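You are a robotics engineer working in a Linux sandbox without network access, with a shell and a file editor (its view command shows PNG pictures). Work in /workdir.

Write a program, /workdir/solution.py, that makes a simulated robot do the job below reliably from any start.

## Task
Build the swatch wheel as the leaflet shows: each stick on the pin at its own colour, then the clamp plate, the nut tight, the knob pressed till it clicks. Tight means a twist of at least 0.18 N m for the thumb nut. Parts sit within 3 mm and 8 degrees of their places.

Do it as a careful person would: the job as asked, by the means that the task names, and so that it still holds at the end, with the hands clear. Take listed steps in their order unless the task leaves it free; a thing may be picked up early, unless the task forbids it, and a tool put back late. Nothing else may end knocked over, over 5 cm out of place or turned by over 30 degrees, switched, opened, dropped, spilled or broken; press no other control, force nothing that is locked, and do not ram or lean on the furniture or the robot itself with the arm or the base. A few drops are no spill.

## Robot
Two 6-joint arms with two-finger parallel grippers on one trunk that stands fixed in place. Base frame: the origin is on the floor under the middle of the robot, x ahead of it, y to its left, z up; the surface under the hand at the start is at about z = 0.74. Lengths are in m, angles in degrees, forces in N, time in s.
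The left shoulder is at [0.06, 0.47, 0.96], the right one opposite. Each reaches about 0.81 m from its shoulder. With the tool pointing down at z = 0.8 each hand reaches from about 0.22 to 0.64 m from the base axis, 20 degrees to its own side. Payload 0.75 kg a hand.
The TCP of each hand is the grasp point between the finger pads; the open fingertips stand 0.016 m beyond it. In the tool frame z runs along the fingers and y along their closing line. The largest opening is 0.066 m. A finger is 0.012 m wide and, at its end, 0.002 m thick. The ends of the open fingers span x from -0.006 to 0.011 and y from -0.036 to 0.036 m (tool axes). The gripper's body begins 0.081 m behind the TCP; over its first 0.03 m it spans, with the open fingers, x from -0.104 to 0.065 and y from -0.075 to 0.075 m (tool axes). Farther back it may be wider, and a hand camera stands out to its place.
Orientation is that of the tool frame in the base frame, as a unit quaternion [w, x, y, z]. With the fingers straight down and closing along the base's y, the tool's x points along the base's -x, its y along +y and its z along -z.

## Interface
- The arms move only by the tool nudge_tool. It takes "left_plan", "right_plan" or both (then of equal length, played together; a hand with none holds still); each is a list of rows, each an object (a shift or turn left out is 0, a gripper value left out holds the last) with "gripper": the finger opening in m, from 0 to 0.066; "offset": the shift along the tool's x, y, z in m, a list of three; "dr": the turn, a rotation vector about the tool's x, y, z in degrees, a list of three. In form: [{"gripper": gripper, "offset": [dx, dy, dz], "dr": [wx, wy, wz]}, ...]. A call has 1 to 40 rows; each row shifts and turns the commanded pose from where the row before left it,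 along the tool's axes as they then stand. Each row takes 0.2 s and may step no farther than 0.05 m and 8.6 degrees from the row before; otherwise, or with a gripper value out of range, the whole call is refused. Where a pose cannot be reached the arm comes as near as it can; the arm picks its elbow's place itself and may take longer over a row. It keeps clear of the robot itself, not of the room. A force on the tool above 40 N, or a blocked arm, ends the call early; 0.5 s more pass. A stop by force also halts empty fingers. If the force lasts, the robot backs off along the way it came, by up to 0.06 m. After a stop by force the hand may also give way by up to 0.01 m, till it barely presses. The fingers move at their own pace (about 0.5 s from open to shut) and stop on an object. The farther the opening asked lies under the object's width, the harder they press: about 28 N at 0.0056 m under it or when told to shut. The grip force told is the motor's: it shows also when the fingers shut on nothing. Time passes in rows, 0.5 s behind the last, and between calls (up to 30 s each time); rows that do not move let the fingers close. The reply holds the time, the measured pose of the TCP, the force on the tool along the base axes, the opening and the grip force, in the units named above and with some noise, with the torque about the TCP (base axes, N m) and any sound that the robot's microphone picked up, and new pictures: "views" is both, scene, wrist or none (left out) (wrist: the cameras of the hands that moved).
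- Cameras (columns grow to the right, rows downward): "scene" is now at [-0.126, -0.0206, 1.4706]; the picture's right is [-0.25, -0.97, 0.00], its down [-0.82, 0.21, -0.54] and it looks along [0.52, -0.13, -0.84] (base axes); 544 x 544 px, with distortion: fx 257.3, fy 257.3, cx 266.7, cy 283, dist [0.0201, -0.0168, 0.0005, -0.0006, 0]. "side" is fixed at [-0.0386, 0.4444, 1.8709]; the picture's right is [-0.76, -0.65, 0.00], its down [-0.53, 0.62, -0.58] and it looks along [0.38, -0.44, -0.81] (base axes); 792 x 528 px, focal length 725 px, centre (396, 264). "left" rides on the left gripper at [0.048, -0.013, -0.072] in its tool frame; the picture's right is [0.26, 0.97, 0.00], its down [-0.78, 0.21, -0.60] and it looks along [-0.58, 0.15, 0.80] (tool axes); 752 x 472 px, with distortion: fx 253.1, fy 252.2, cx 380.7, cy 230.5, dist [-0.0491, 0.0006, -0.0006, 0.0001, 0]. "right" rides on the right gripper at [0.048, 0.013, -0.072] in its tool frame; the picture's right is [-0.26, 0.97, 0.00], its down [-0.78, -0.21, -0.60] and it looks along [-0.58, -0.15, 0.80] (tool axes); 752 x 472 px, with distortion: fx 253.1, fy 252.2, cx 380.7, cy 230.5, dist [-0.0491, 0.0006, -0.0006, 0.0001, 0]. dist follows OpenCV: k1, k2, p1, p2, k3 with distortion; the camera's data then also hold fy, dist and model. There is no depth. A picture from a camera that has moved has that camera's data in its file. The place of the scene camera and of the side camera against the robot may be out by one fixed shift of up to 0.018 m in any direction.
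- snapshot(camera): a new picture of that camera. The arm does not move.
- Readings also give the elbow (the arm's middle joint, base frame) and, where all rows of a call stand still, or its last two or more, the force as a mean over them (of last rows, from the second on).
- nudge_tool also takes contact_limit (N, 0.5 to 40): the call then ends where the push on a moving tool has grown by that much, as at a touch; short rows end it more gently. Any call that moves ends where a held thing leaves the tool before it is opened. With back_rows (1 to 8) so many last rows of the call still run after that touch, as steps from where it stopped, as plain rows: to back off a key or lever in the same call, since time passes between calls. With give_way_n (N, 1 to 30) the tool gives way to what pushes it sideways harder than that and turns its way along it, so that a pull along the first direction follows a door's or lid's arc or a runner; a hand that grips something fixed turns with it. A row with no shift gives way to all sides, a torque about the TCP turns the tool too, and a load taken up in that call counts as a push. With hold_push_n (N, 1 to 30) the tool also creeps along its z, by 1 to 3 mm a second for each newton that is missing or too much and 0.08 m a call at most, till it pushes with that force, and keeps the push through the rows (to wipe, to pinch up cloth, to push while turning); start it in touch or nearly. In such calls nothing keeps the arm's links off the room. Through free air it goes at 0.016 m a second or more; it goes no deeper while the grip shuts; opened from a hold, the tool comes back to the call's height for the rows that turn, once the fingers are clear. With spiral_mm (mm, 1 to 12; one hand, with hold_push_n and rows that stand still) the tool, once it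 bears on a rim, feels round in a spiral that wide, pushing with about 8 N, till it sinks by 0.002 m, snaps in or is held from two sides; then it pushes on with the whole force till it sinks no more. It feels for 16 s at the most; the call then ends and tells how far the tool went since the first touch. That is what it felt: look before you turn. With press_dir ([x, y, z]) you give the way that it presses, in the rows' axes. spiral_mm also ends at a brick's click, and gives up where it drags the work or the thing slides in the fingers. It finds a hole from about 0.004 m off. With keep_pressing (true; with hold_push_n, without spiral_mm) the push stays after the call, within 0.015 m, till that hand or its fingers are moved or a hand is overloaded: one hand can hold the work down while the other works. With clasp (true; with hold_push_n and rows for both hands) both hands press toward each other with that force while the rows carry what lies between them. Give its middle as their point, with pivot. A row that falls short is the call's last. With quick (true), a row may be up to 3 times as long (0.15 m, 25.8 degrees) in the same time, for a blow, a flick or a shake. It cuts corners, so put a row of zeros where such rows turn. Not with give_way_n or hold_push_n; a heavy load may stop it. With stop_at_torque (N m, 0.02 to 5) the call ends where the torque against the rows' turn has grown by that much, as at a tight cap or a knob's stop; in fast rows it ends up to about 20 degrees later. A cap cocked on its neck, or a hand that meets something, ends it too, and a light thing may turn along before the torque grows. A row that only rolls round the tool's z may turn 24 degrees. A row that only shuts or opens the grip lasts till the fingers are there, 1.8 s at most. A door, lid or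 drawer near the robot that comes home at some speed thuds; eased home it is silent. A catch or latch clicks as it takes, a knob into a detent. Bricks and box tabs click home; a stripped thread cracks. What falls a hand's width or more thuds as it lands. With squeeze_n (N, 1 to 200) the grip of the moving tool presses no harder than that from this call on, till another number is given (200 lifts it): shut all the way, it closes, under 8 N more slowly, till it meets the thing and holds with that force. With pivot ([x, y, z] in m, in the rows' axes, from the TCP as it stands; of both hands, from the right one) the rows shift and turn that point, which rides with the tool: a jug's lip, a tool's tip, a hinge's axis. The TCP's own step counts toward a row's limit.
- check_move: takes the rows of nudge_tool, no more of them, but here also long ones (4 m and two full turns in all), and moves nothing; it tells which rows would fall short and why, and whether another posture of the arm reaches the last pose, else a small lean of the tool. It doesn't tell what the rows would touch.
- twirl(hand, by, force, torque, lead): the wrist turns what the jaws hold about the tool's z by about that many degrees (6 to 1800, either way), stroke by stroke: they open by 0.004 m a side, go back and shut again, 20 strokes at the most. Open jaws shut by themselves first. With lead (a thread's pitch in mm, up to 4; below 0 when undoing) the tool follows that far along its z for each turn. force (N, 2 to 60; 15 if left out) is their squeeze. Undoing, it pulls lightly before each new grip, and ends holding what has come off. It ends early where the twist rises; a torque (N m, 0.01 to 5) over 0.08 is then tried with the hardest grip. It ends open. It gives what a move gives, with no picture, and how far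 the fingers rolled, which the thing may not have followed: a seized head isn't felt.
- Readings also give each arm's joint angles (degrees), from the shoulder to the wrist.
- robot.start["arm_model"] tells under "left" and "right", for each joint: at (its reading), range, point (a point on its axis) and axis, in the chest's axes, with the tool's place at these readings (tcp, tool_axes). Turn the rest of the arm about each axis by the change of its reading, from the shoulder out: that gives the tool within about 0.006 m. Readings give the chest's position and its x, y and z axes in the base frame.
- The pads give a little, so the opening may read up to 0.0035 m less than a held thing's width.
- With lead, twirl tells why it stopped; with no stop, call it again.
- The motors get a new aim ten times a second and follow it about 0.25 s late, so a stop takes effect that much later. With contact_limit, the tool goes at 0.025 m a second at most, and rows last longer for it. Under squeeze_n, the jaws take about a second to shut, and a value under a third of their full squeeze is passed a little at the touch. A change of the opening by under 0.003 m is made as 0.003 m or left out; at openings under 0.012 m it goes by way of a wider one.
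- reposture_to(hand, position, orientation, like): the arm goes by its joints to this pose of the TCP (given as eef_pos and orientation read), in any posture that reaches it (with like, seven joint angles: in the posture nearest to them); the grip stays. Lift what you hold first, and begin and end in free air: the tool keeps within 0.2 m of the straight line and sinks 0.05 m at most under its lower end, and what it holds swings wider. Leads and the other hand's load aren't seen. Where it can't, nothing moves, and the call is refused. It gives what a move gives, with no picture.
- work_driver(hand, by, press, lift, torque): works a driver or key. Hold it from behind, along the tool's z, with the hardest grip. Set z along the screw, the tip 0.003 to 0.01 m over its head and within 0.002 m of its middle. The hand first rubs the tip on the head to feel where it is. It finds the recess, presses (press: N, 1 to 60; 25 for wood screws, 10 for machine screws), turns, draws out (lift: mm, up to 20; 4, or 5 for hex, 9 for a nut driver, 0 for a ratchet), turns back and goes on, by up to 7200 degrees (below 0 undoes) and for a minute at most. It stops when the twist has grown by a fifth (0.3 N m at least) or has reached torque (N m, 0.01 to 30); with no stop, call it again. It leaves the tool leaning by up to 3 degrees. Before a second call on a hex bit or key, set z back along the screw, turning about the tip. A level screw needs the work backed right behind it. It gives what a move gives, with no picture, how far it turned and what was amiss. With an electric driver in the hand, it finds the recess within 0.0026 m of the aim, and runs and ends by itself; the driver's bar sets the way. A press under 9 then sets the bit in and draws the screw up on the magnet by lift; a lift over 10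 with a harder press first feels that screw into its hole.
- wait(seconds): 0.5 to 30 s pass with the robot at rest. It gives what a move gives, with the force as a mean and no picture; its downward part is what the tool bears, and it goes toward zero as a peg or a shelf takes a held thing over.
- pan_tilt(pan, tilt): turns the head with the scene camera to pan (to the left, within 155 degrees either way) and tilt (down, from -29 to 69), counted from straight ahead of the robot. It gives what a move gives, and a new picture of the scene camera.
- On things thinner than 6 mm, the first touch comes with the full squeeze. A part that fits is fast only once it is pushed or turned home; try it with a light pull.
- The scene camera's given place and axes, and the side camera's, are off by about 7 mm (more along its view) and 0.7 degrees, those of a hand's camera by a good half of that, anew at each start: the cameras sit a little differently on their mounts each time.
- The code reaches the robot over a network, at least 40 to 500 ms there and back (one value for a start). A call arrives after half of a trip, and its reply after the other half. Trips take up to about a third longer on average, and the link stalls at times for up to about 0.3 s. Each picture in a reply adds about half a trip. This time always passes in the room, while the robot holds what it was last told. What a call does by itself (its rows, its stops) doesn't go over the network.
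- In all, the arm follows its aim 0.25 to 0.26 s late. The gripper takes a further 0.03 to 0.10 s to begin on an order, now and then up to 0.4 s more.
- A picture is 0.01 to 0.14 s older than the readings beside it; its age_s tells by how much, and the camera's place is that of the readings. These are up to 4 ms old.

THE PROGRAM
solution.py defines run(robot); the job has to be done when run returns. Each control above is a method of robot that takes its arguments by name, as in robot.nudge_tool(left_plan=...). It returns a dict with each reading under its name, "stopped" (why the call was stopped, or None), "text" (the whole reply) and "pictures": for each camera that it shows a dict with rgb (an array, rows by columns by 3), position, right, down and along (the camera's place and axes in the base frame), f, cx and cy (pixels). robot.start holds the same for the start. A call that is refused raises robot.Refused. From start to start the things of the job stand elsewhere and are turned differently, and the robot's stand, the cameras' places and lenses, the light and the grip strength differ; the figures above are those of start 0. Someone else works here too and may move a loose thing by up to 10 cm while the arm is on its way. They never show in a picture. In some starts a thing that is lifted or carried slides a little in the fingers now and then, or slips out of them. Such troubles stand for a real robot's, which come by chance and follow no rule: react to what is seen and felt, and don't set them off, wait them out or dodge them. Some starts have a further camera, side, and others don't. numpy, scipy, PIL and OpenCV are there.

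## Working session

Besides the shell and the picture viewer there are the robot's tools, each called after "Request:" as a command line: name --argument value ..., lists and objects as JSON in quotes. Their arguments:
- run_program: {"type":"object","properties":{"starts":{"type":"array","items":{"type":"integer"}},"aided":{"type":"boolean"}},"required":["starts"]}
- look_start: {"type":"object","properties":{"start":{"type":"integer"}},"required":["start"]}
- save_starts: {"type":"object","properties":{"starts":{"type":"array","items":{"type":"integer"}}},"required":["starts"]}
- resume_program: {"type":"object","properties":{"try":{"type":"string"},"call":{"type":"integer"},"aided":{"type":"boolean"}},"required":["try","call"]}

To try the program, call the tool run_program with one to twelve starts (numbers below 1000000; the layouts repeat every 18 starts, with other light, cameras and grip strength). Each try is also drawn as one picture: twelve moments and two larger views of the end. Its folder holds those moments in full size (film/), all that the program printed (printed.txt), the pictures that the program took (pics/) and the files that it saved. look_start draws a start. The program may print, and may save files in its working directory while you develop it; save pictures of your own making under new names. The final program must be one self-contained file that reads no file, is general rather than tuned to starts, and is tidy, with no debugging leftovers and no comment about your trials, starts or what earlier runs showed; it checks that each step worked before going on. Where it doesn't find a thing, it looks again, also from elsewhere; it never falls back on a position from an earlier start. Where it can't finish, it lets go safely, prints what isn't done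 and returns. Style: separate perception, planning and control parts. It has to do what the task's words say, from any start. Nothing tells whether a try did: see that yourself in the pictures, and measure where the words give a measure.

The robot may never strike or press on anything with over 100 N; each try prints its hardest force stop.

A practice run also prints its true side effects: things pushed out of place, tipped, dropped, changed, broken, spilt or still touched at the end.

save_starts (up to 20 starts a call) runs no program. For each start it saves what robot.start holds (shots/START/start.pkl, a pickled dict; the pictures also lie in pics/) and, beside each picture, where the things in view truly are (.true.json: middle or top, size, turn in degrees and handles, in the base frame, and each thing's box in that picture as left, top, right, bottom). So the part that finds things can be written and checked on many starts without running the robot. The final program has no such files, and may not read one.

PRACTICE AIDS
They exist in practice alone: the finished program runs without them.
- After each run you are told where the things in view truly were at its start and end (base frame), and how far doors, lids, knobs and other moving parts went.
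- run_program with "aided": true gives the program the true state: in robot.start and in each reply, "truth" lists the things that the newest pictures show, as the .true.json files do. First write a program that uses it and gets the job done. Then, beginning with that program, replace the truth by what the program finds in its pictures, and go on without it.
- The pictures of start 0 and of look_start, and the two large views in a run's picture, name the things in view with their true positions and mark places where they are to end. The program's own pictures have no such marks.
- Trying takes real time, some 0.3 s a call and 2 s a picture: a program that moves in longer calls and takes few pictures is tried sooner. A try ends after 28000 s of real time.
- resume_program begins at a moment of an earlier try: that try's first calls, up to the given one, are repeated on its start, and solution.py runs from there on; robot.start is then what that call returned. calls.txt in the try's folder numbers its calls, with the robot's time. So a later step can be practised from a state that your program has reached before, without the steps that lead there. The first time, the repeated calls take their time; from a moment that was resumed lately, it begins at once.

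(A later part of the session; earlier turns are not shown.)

```bash
cd /workdir && ls -la . src dev runs && wc -l src/* && cat src/a_geometry.py src/b_parts.py
```

```text
.:
total 80
drwxr-xr-x  9 agent agent  4096 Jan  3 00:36 .
drwxr-xr-x 22 root  root   4096 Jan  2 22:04 ..
drwxr-xr-x  2 agent agent  4096 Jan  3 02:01 dev
drwxr-xr-x  2 agent agent  4096 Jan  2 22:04 pics
drwxr-xr-x 10 agent agent  4096 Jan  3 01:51 runs
drwxr-xr-x 20 agent agent  4096 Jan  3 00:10 shots
-rw-r--r--  1 agent agent 41055 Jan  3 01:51 solution.py
drwxr-xr-x  2 agent agent  4096 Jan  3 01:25 src
drwxr-xr-x  3 agent agent  4096 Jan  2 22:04 start0
drwxr-xr-x  2 agent agent  4096 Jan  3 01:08 v

dev:
total 116
drwxr-xr-x 2 agent agent 4096 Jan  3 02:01 .
drwxr-xr-x 9 agent agent 4096 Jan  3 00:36 ..
-rw-r--r-- 1 agent agent 2614 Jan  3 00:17 base.py
-rw-r--r-- 1 agent agent 2739 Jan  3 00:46 draft_arm.py
-rw-r--r-- 1 agent agent 1484 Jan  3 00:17 e1.py
-rw-r--r-- 1 agent agent 1794 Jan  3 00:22 e2.py
-rw-r--r-- 1 agent agent 1572 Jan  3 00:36 e3.py
-rw-r--r-- 1 agent agent 1619 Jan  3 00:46 e4.py
-rw-r--r-- 1 agent agent 5855 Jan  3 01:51 e5.py
-rw-r--r-- 1 agent agent 1379 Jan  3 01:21 hook.py
-rw-r--r-- 1 agent agent 1098 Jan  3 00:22 kin.py
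-rw-r--r-- 1 agent agent 1394 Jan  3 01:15 lib.py
-rwxr-xr-x 1 agent agent  218 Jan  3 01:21 mk.sh
-rw-r--r-- 1 agent agent  826 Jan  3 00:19 mont.py
-rw-r--r-- 1 agent agent  548 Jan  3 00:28 t1.py
-rw-r--r-- 1 agent agent 4638 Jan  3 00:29 t2.py
-rw-r--r-- 1 agent agent 1296 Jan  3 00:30 t3.py
-rw-r--r-- 1 agent agent 3475 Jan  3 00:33 t4.py
-rw-r--r-- 1 agent agent  681 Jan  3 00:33 t5.py
-rw-r--r-- 1 agent agent  713 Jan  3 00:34 t6.py
-rw-r--r-- 1 agent agent  856 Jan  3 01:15 u1.py
-rw-r--r-- 1 agent agent 1066 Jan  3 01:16 u2.py
-rw-r--r-- 1 agent agent 2662 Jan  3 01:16 u3.py
-rw-r--r-- 1 agent agent  409 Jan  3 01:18 u4.py
-rw-r--r-- 1 agent agent  502 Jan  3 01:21 u5.py
-rw-r--r-- 1 agent agent 1072 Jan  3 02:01 u6.py
-rw-r--r-- 1 agent agent 1711 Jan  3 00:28 vis.py

runs:
total 40
drwxr-xr-x 10 agent agent 4096 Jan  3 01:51 .
drwxr-xr-x  9 agent agent 4096 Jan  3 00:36 ..
drwxr-xr-x  4 agent agent 4096 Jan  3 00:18 002_start0
drwxr-xr-x  4 agent agent 4096 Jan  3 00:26 003_start0
drwxr-xr-x  4 agent agent 4096 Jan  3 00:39 004_start4
drwxr-xr-x  4 agent agent 4096 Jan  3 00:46 005_start4
drwxr-xr-x  4 agent agent 4096 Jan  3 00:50 006_start4
drwxr-xr-x  4 agent agent 4096 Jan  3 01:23 007_start4
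drwxr-xr-x  4 agent agent 4096 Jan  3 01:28 008_start4
drwxr-xr-x  4 agent agent 4096 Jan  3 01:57 009_start4

src:
total 52
drwxr-xr-x 2 agent agent  4096 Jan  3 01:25 .
drwxr-xr-x 9 agent agent  4096 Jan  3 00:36 ..
-rw-r--r-- 1 agent agent  2329 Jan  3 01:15 a_geometry.py
-rw-r--r-- 1 agent agent  1823 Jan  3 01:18 b_parts.py
-rw-r--r-- 1 agent agent 10173 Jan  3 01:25 c1_view.py
-rw-r--r-- 1 agent agent  3747 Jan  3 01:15 c2_wheel.py
-rw-r--r-- 1 agent agent  3627 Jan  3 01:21 c3_stick.py
-rw-r--r-- 1 agent agent  3287 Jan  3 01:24 d_kinematics.py
-rw-r--r-- 1 agent agent  8835 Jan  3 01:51 e_arm.py
   98 src/a_geometry.py
   38 src/b_parts.py
  207 src/c1_view.py
   75 src/c2_wheel.py
   67 src/c3_stick.py
   73 src/d_kinematics.py
  206 src/e_arm.py
  764 total
import copy
from typing import NamedTuple

import cv2
import numpy as np
from scipy.spatial.transform import Rotation

MM = 0.001
UP = np.array([0.0, 0.0, 1.0])


# ======================================================================================
# Geometry: poses are 4 x 4 matrices, lengths in metres, angles in degrees
# ======================================================================================

def pose(rotation=np.eye(3), position=(0, 0, 0)):
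    t = np.eye(4)
    t[:3, :3], t[:3, 3] = rotation, position
    return t


def shift(x=0.0, y=0.0, z=0.0):
    return pose(position=(x, y, z))


def rot(vector):
    return Rotation.from_rotvec(vector, degrees=True).as_matrix()


def turn(x=0.0, y=0.0, z=0.0):
    return pose(rot([x, y, z]))


def rotvec(rotation):
    return Rotation.from_matrix(rotation[:3, :3]).as_rotvec(degrees=True)


def inverse(t):
    return pose(t[:3, :3].T, -t[:3, :3].T @ t[:3, 3])


def apply(t, points):
    return np.asarray(points, float) @ t[:3, :3].T + t[:3, 3]


def norm(v):
    return np.linalg.norm(v, axis=-1)


def unit(v):
    return v / np.maximum(norm(v), 1e-12)[..., None]


def wrap(angle):
    return (angle + 180.0) % 360.0 - 180.0


def heading(v):
    return float(np.degrees(np.arctan2(v[1], v[0])))


def polar(radius, angle, z=0.0):
    radius, angle, z = np.broadcast_arrays(radius, np.radians(angle), z)
    return np.stack([radius * np.cos(angle), radius * np.sin(angle), z], -1).astype(float)


def flat(position, yaw=0.0):
    """The pose of a level thing."""
    return pose(rot([0, 0, yaw]), position)


def righting(normal):
    """The smallest rotation that brings a direction upright."""
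    axis = np.cross(normal, UP)
    return rot(unit(axis) * np.degrees(np.arctan2(norm(axis), normal[2])))


def tilt_of(t):
    return float(np.degrees(np.arccos(np.clip(t[2, 2], -1, 1))))


def difference(a, b):
    """Shift and rotation vector, in the base axes, that lead from pose b to pose a."""
    return a[:3, 3] - b[:3, 3], rotvec(a[:3, :3] @ b[:3, :3].T)


def displaced(t, move, rotation=(0, 0, 0)):
    return pose(rot(rotation) @ t[:3, :3], t[:3, 3] + move)


def raised(t, height):
    return displaced(t, UP * height)


def quaternion_pose(position, q):
    return pose(Rotation.from_quat([q[1], q[2], q[3], q[0]]).as_matrix(), position)




# ======================================================================================
# The parts and the hand, each in its own frame
# ======================================================================================

TABLE = 0.74
BOARD = TABLE + 6 * MM
RAILS = TABLE + 16 * MM

# The wheel's origin is the middle of the hub's top; x points at the red sector, and the
# other colours follow clockwise. The leaflet puts the sticks on in this order, five a step.
COLOURS = {
    "red": (190, 20, 30), "orange": (235, 110, 25), "yellow": (235, 205, 40), "green": (40, 150, 60),
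    "teal": (20, 150, 145), "blue": (25, 65, 185), "purple": (95, 30, 135), "pink": (235, 105, 165),
    "brown": (95, 50, 35), "black": (30, 30, 30),
}
HUB_HEIGHT = TABLE + 44 * MM
HUB_RADIUS, RIM_INNER, RIM_OUTER = 38.8 * MM, 70.1 * MM, 79 * MM
SECTOR_FLOOR, SECTOR_INNER, SECTOR_OUTER, SECTOR_HALF = -8.1 * MM, 41.4 * MM, 68 * MM, 15.0
PIN_CIRCLE, PIN_HEIGHT = 32 * MM, 7.5 * MM
POST_RADIUS, POST_HEIGHT = 3 * MM, 45 * MM

# A stick's origin is the middle of its hole on the underside; x points at the nail.
STICK_WIDTH, STICK_THICKNESS, STICK_HOLE = 11.3 * MM, 3 * MM, 2.4 * MM
STICK_END, NAIL_START, NAIL_TIP, NAIL_WIDTH = -8 * MM, 50.4 * MM, 83 * MM, 18 * MM

# A finger, from the inner face of the one on the tool's +y side: the tip's corners on the camera's
# side and on the far side, and the directions of the two edges that rise from them.
TIP_NEAR, TIP_FAR = np.array([8.8, 0, 16]) * MM, np.array([-0.9, 0, 16]) * MM
TIP_THICKNESS = np.array([0, 2.39, 0]) * MM
EDGE_NEAR, EDGE_FAR = np.array([5.81, 13.49, -30]) * MM, np.array([-11.1, 3.12, -30]) * MM
WIDE_OPEN = 0.066


def seat(colour):
    """Where the stick of a colour belongs on the wheel."""
    return turn(z=-36.0 * list(COLOURS).index(colour)) @ shift(PIN_CIRCLE)
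```

```bash
cd /workdir && cat src/c1_view.py
```

```text
# ======================================================================================
# Perception: pictures, and the fitting of known outlines to them
# ======================================================================================

def camera_pose(picture):
    axes = np.array([picture["right"], picture["down"], picture["along"]]).T
    return pose(Rotation.from_matrix(axes).as_matrix(), picture["position"])


def hue_and_light(rgb):
    """A colour space in which shade counts for little."""
    root = np.sqrt(np.maximum(rgb, 0) / 255 + 0.02, dtype=np.float32)
    light = root.mean(-1, keepdims=True)
    return np.concatenate([2 * (root - light), 0.5 * light], -1)


class View:
    """A picture, the place it was taken from, and the outlines of what is known to block the sight."""

    def __init__(self, picture, place, gain=1.0):
        self.rgb = (picture["rgb"] * gain).astype(np.float32)
        self.white = self.rgb.min(2)
        self.place, self.eye = place, place[:3, 3]
        self.focal = np.array([picture["f"], picture.get("fy", picture["f"])])
        self.centre = np.array([picture["cx"], picture["cy"]])
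        self.distortion = picture.get("dist", (0, 0, 0, 0, 0))
        self.screens = []

    def _slopes(self, points):
        local = (points - self.eye) @ self.place[:3, :3]
        return np.clip(local[..., :2] / np.maximum(local[..., 2:], 1e-3), -30, 30)

    def _pixels(self, slopes):
        x, y = slopes[..., 0], slopes[..., 1]
        k1, k2, p1, p2, k3 = self.distortion
        r = np.minimum(x * x + y * y, 6.0)
        scale = 1 + r * (k1 + r * (k2 + r * k3))
        bent = [x * scale + 2 * p1 * x * y + p2 * (r + 2 * x * x), y * scale + 2 * p2 * x * y + p1 * (r + 2 * y * y)]
        return np.stack(bent, -1) * self.focal + self.centre

    def project(self, points):
        return self._pixels(self._slopes(points))

    def behind(self, *solids):
        """The same view, less what these convex solids (sets of points) hide."""
        view = copy.copy(self)
        view.screens = list(self.screens)
        for solid in solids:
            corners = cv2.convexHull(self._slopes(solid).astype(np.float32))[:, 0].astype(float)
            normals = unit(np.roll(corners, -1, 0) - corners) @ [[0, -1], [1, 0]]
            view.screens.append((normals, (normals * corners).sum(1)))
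        return view

    def sees(self, points, margin=2.0):
        slopes = self._slopes(points)
        pixels = self._pixels(slopes)
        seen = ((pixels > margin) & (pixels < np.array(self.white.shape[::-1]) - 1 - margin)).all(-1)
        for normals, offsets in self.screens:
            seen &= (slopes @ normals.T - offsets).max(-1) > margin / self.focal[0]
        return seen

    @staticmethod
    def sample(image, pixels):
        grid = pixels.reshape(-1, pixels.shape[-2], 2).astype(np.float32)
        values = cv2.remap(image, grid[..., 0], grid[..., 1], cv2.INTER_LINEAR, borderMode=cv2.BORDER_REPLICATE)
        return values.reshape(pixels.shape[:-1] + image.shape[2:])

    def colours(self, points):
        return self.sample(self.rgb, self.project(points))

    def plan(self, centre, span, step):
        """The level plane through a point as seen from above: its points, their colours, and which are seen."""
        offsets = np.arange(-span, span + step / 2, step)
        points = centre + np.stack(np.broadcast_arrays(offsets[:, None], offsets, 0.0), -1)
        return points, self.colours(points), self.sees(points)

    def find_edges(self, channel, edges, reach, contrast):
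        """Looks across each edge for the channel's steepest rise, or steepest change if it has several layers."""
        points, tangents, rises = edges
        pixels = self.project(points)
        along = unit(self.project(points + 1e-4 * tangents) - pixels)
        across = along @ [[0, 1], [-1, 0]]
        across *= np.where((across * (self.project(points + 1e-4 * rises) - pixels)).sum(1) < 0, -1, 1)[:, None]
        steps = np.arange(-reach - 1, reach + 1.01, 0.25)
        lines = pixels[:, None] + steps[:, None] * across[:, None]
        profiles = np.mean([self.sample(channel, lines + k * along[:, None]) for k in (-1, 0, 1)], 0)
        slopes, steps = profiles[:, 8:] - profiles[:, :-8], steps[4:-4]
        slopes = cv2.blur(norm(slopes) if slopes.ndim == 3 else slopes, (3, 1))
        peaks = (slopes[:, 1:-1] >= slopes[:, :-2]) & (slopes[:, 1:-1] > slopes[:, 2:])
        best = 1 + (slopes[:, 1:-1] * peaks * np.exp(-0.5 * (steps[1:-1] / reach) ** 2)).argmax(1)
        rows = np.arange(len(points))
        before, top, after = (slopes[rows, best + k] for k in (-1, 0, 1))
        offsets = steps[best] + 0.25 * np.clip(0.5 * (before - after) / (before - 2 * top + after - 1e-9), -1, 1)
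        return pixels + offsets[:, None] * across, across, peaks[rows, best - 1] & (top > contrast)


def level_edges(points, rises):
    """Edges that run level: their points, their directions, and the directions in which the channel rises."""
    rises = np.broadcast_to(rises, points.shape)
    return np.stack([points, np.cross(rises, UP), rises])


def straight_edge(start, end, rise, count):
    points = np.linspace(start, end, count)
    return np.stack(np.broadcast_arrays(points, unit(points[-1] - points[0]), np.array(rise, float)))


def round_edge(radius, z, outward, angles=np.arange(0, 360, 10)):
    return level_edges(polar(radius, angles, z), polar(outward, angles))


def joined(edges):
    return np.concatenate(edges, axis=1)


class Fit(NamedTuple):
    pose: np.ndarray
    support: float          # the share of the visible outline that was found
    count: int              # how many points of it were found
    doubt: np.ndarray       # standard deviations of the shift and the turn


def fit_outline(view, channel, contrast, outline, guess, doubt, reaches=(8, 5, 3, 2, 2), prior=None):
    """Moves a thing till its outline lies on the picture's edges.

    outline gives the edges seen from a point in the thing's frame; doubt is how far the
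    thing may be from the prior pose, as shifts and turns about its own axes.
    """
    prior, t = guess if prior is None else prior, guess
    nudges = [pose(rot(np.degrees(d[3:])), d[:3]) for d in 1e-5 * np.eye(6)]
    scale = np.r_[doubt[:3], np.radians(doubt[3:])]
    for reach in reaches:
        edges = outline(apply(inverse(t), view.eye))
        edges = edges[:, view.sees(apply(t, edges[0]), reach + 1)]
        if edges.shape[1] < 6:
            return Fit(t, 0.0, 0, np.array(doubt))
        placed = apply(t, edges[0]), edges[1] @ t[:3, :3].T, edges[2] @ t[:3, :3].T
        pixels, across, found = view.find_edges(channel, placed, reach, contrast)

        def misses(at):
            return ((view.project(apply(at, edges[0])) - pixels) * across).sum(1)

        for _ in range(4):
            miss = misses(t)
            jacobian = np.stack([(misses(t @ nudge) - miss) / 1e-5 for nudge in nudges], 1) * scale
            weights = found / (1 + (4 * miss / reach) ** 2) ** 1.5 / (0.35 * reach) ** 2
            away = inverse(prior) @ t
            away = np.r_[away[:3, 3], np.radians(rotvec(away))] / scale
            normal = jacobian.T @ (jacobian * weights[:, None]) + np.eye(6)
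            step = -np.linalg.solve(normal, jacobian.T @ (weights * miss) + away) * scale
            t = t @ pose(rot(np.degrees(step[3:])), step[:3])
    close = found & (np.abs(misses(t)) < 0.9)
    return Fit(t, float(close.mean()), int(close.sum()), np.sqrt(np.diag(np.linalg.inv(normal))) * doubt)


def peaks_of(score, count, radius):
    """Row and column of the highest separate peaks."""
    size = 2 * radius + 1
    rows, columns = np.nonzero((score == cv2.dilate(score, np.ones((size, size)))) & (score > 0))
    order = np.argsort(-score[rows, columns])[:count]
    return list(zip(rows[order], columns[order]))


# ---- The hand's own fingers ----------------------------------------------------------

def finger_solids(gap):
    """The fingers and their bulky roots as convex solids in the tool frame."""
    near = TIP_NEAR + TIP_THICKNESS
    blade = np.array([TIP_NEAR, near, TIP_FAR, near + 2 * EDGE_NEAR, TIP_FAR + 2.4 * EDGE_FAR,
                      TIP_NEAR + 2.1 * EDGE_NEAR * [1, 0, 1], TIP_FAR + 2.4 * EDGE_FAR * [1, 0, 1]])
    root = np.array([(x, y, z) for x in (-60, 19) for y in (16, 70) for z in (-30, -58)]) * MM
    return [(solid + [0, gap / 2, 0]) * [1, side, 1] for side in (-1, 1) for solid in (blade, root)]


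def finger_outline(gap):
    near, edges = TIP_NEAR + TIP_THICKNESS, []
    for start, end, outward, count in ((TIP_NEAR, TIP_FAR, (0, -0.3, 1), 6),
                                       (TIP_FAR, TIP_FAR + EDGE_FAR, (-1, -0.3, 0.5), 12),
                                       (near, near + EDGE_NEAR, (1, 0.3, 0.5), 12)):
        edge = straight_edge(start + 0.1 * (end - start), start + 0.85 * (end - start), outward, count)
        edge[0, :, 1] += gap / 2
        edges += [edge, edge * [1, -1, 1]]
    return joined(edges)


def true_mount(picture, mount, gap):
    """Where the camera really sits in the tool frame, from the look of the fingers; None if they are unclear."""
    view = View(picture, mount)
    light, edges = view.rgb.max(2), finger_outline(gap)
    grid = np.arange(-12, 12.1, 1.5) * MM
    shifts = np.stack(np.meshgrid(grid, grid, grid), -1).reshape(-1, 1, 3)
    inside, outside = (view.sample(np.log(light + 30), view.project(edges[0] + side * MM * edges[2] + shifts))
                       for side in (-1, 1))
    guess = shift(*shifts[np.minimum(outside - inside, 0.6).mean(1).argmax(), 0])
    fit = fit_outline(view, light, 12, lambda eye: edges, guess, [0.01] * 3 + [0.7] * 3, (5, 4, 3, 2, 2))
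    return inverse(fit.pose) @ mount if fit.support > 0.75 else None


def white_balance(picture, place):
    """Gains that make the bare table a standard grey."""
    view = View(picture, place)
    _, colours, seen = view.plan(np.array([0.36, place[1, 3] / 2, TABLE]), 0.12, 0.004)
    colours = colours[seen]
    light = colours.mean(1)
    return np.array([128, 132, 134]) / np.median(colours[light > 0.6 * np.percentile(light, 80)], 0)
```

```bash
cd /workdir && cat src/c2_wheel.py src/c3_stick.py src/d_kinematics.py
```

```text
# ---- The wheel -----------------------------------------------------------------------

def wheel_outline(eye):
    """The borders of the coloured sectors, and the hub and rim where they cut across them."""
    floor, tops = [], []
    for middle in np.arange(0, 360, 36):
        arc = middle + np.linspace(-12.5, 12.5, 8)
        for side in (-1, 1):
            angle = middle + side * SECTOR_HALF
            floor.append(level_edges(polar(np.linspace(44, 66, 10) * MM, angle, SECTOR_FLOOR),
                                     polar(side, angle + 90)))
        floor += [round_edge(SECTOR_INNER, SECTOR_FLOOR, -1, arc), round_edge(SECTOR_OUTER, SECTOR_FLOOR, 1, arc)]
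        tops += [round_edge(HUB_RADIUS, 0, -1, arc), round_edge(RIM_INNER, 0, 1, arc)]
    floor, tops = joined(floor), joined(tops)

    def sighted(points, z):
        return (points + (eye - points) * ((z - points[:, 2]) / (eye[2] - points[:, 2]))[:, None])[:, :2]

    over, under = norm(sighted(floor[0], 0)), sighted(tops[0], SECTOR_FLOOR)
    off_middle = np.abs((np.degrees(np.arctan2(under[:, 1], under[:, 0])) + 18) % 36 - 18)
    on_colour = (norm(under) > SECTOR_INNER + MM) & (norm(under) < SECTOR_OUTER - MM) & (off_middle < SECTOR_HALF - 1.5)
    return joined([floor[:, (over > HUB_RADIUS + MM) & (over < RIM_INNER - MM)], tops[:, on_colour]])


def wheel_guesses(view, near, span, yaws, count=3):
    """The likeliest poses of the wheel about a place, from its ring of colours."""
    step = 3 * MM
    cells = int(SECTOR_OUTER / step)
    points, colours, seen = view.plan(near + UP * SECTOR_FLOOR, span + cells * step, step)
    picture = hue_and_light(colours)
    picture = (picture - np.float32([0, 0, 0, 0.3])) * seen[..., None]
    palette = hue_and_light(np.array(list(COLOURS.values())))
    palette -= palette.mean(0)
    x, y = np.mgrid[-cells:cells + 1, -cells:cells + 1] * step
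    ring = (np.abs(np.hypot(x, y) - 54 * MM) < 12 * MM)[..., None]
    scores = []
    for yaw in yaws:
        sector = np.round((yaw - np.degrees(np.arctan2(y, x))) / 36).astype(int) % 10
        scores.append(cv2.matchTemplate(picture, palette[sector] * ring, cv2.TM_CCORR))
    scores = np.array(scores)
    return [flat(points[row + cells, column + cells] - UP * SECTOR_FLOOR, yaws[scores[:, row, column].argmax()])
            for row, column in peaks_of(scores.max(0), count, 3)]


def stick_solid(t):
    """A stick's shaft and nail as convex solids."""
    def box(x0, x1, width, height):
        return apply(t, [(x, y, z) for x in (x0, x1) for y in (-width / 2, width / 2) for z in (0, height)])
    return [box(STICK_END, NAIL_START, STICK_WIDTH, STICK_THICKNESS), box(NAIL_START, NAIL_TIP, NAIL_WIDTH, 6 * MM)]


def fit_wheel(view, guess, placed=(), tilt_doubt=5.0):
    """The wheel's pose near a guess, with these colours' sticks on it."""
    t, doubt = guess, [0.01, 0.01, 0.015, tilt_doubt, tilt_doubt, 8]
    for reaches in ((8, 6, 4), (3, 2, 2)):
        clear = view.behind(*(stick_solid(t @ seat(colour))[0] for colour in placed))
        fit = fit_outline(clear, view.white, 25, wheel_outline, t, doubt, reaches, guess)
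        t = fit.pose
    return fit


def find_wheel(view, expected, placed=(), span=0.02, swing=12):
    """The wheel within span and swing of a pose, or None."""
    yaws = heading(expected[:3, 0]) + np.arange(-swing, swing + 1, 4)
    best = None
    for lift in (0, -8 * MM, 8 * MM):
        for guess in wheel_guesses(view, expected[:3, 3] + UP * lift, span, yaws):
            fit = fit_wheel(view, guess, placed)
            if fit.count >= 50 and fit.support > (best.support if best else 0.6):
                best = fit
            if best and best.support > 0.8:
                return best
    return best


# ---- The sticks ----------------------------------------------------------------------

def stick_outline(eye):
    """The white shaft's sides and end, its hole, and the nail's root."""
    top, half = STICK_THICKNESS, STICK_WIDTH / 2
    edges = [straight_edge((STICK_END, -4 * MM, top), (STICK_END, 4 * MM, top), (1, 0, 0), 6),
             straight_edge((NAIL_START, -2 * MM, top), (NAIL_START, 2 * MM, top), (-1, 0, 0), 4),
             round_edge(STICK_HOLE, top, 1, np.arange(0, 360, 30))]
    for side in (-1, 1):
        z = top / 2 if side * eye[1] > half else top
        edges.append(straight_edge((STICK_END + MM, side * half, z), (NAIL_START - 2 * MM, side * half, z),
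                                   (0, -side, 0), 24))
    return joined(edges)


def nail_colour(view, t):
    """The name of the nail's colour, judged against the white of the shaft; None if it is hidden."""
    def median(x0, x1):
        points = apply(t, [(x, y, 4 * MM) for x in np.linspace(x0, x1, 8) for y in (-2.5 * MM, 0, 2.5 * MM)])
        seen = view.sees(points)
        return np.median(view.colours(points)[seen], 0) if seen.sum() >= 6 else None

    nail, shaft = median(NAIL_START + 5 * MM, NAIL_TIP - 9 * MM), median(20 * MM, NAIL_START - 4 * MM)
    if nail is None or shaft is None:
        return None
    misses = norm(hue_and_light(np.array(list(COLOURS.values()))) - hue_and_light(nail / shaft * 215))
    return list(COLOURS)[misses.argmin()] if misses.min() < 0.3 else None


def stick_guesses(view, colour, near, span, count=6):
    """The likeliest poses about a place: a patch of the colour with a white strip leading away from it."""
    points, colours, seen = view.plan(near + UP * STICK_THICKNESS, span + 0.07, 1.5 * MM)
    likeness = np.exp(-(norm(hue_and_light(colours) - hue_and_light(np.array(COLOURS[colour]))) / 0.3) ** 2) * seen
    nail_middle, yaws, guesses = 65 * MM, np.arange(0, 360, 3), []
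    strip = polar(np.linspace(20, 66, 12) * MM, yaws[:, None] + 180)
    for row, column in peaks_of(cv2.GaussianBlur(likeness, (0, 0), 3.0), 30, 4):
        for slide in polar(np.array([0, 3, 3, 3, 3]) * MM, np.array([0, 0, 90, 180, 270])):
            middle = points[row, column] + slide
            lines = [middle + strip + polar(aside * MM, yaws[:, None] + 90) for aside in (-9, -3, 3, 9)]
            left, left_in, right_in, right = (view.sample(view.white, view.project(line)) for line in lines)
            ridge = np.minimum(left_in, right_in) / (np.maximum(left, right) + 20)
            score = (np.clip(ridge - 0.9, 0, 0.4) * view.sees(lines[1])).mean(1)
            yaw = yaws[score.argmax()]
            place = middle - polar(nail_middle, yaw) - UP * STICK_THICKNESS
            if norm(place - near) < span + 0.01:
                guesses.append((score.max() * likeness[row, column] ** 0.3, flat(place, yaw)))
    return [guess for score, guess in sorted(guesses, key=lambda pair: -pair[0])[:count] if score > 0.03]


def fit_stick(view, guess, tilt_doubt=1.5):
    doubt = [0.008, 0.005, 0.008, tilt_doubt, tilt_doubt, 6]
    return fit_outline(view, view.white, 12, stick_outline, guess, doubt, (8, 6, 4, 3, 2))


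def find_stick(view, colour, near, span):
    """The stick of a colour with its hole within span of a place, or None."""
    best = None
    for guess in stick_guesses(view, colour, near, span):
        fit = fit_stick(view, guess)
        good = fit.count >= 25 and fit.support > (best.support if best else 0.6)
        if good and nail_colour(view, fit.pose) == colour:
            best = fit
            if best.support > 0.85:
                break
    return best
# ======================================================================================
# Planning: what an arm can reach, and how
# ======================================================================================

class Kinematics:
    """Waist, shoulder, elbow, forearm roll, wrist pitch and wrist roll of one arm."""

    JOINTS = [0, 1, 3, 4, 5, 6]

    def __init__(self, start, side):
        model = start["arm_model"][side]
        chest = pose(np.array(start["chest axes"]).T, start["chest position"])
        self.home = np.array(model["at"])[self.JOINTS]
        self.range = np.array(model["range"])[self.JOINTS]
        self.points = apply(chest, model["point"])[self.JOINTS]
        self.axes = unit(np.array(model["axis"])[self.JOINTS] @ chest[:3, :3].T)
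        self.tool = chest @ pose(Rotation.from_matrix(np.array(model["tool_axes"]).T).as_matrix(), model["tcp"])
        self.shoulder = self.points[1]

    def _chain(self, q):
        rotations = Rotation.from_rotvec(self.axes * (q - self.home)[:, None], degrees=True).as_matrix()
        t, axes, points = np.eye(4), [], []
        for axis, point, rotation in zip(self.axes, self.points, rotations):
            axes.append(t[:3, :3] @ axis)
            points.append(apply(t, point))
            t = t @ pose(rotation, point - rotation @ point)
        t = t @ self.tool
        return t, np.hstack([np.cross(axes, t[:3, 3] - np.array(points)), axes]).T

    def forward(self, q):
        return self._chain(q)[0]

    def solve(self, target, seed):
        """The joint angles nearest to seed that give the pose, or None."""
        q = np.array(seed, float)
        for _ in range(30):
            t, jacobian = self._chain(q)
            move, rotation = difference(target, t)
            error = np.r_[move, np.radians(rotation)]
            if np.abs(error).max() < 1e-6:
                return q
            step = np.degrees(np.linalg.solve(jacobian.T @ jacobian + 1e-6 * np.eye(6), jacobian.T @ error))
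            q += step * min(1.0, 25.0 / np.abs(step).max())
        return None

    def posture(self, target):
        """The elbow-up posture for a pose, or None."""
        waist = self.bearing(target[:3, 3] - 0.2 * target[:3, 2]) - self.bearing(self.points[5])
        seed = np.array([self.home[0] + waist * np.sign(self.axes[0, 2]), 35.0, 75.0, 0.0, 70.0, 0.0])
        seed[5] = rotvec(inverse(self.forward(seed)) @ target)[2] * np.sign(self.axes[5] @ self.tool[:3, 2])
        q = self.solve(target, seed)
        if q is not None:
            q[5] = wrap(q[5])
        return q

    def bearing(self, point):
        return heading(point - self.shoulder)

    def room(self, target):
        """By how many degrees the posture for a pose stays inside the joints' useful ranges."""
        q = self.posture(target)
        if q is None:
            return -90.0
        low = np.maximum(self.range[:, 0], [-175, -30, 27, -75, 16, -175])
        high = np.minimum(self.range[:, 1], [175, 70, 135, 75, 126, 175])
        return float(min((q - low).min(), (high - q).min()))


def fingers_down(position, yaw, lean=0.0):
    """A tool pose with its x axis, the camera's side, toward yaw; lean swings the fingertips that way."""
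    return flat(position, yaw) @ turn(x=180) @ turn(y=lean)
```

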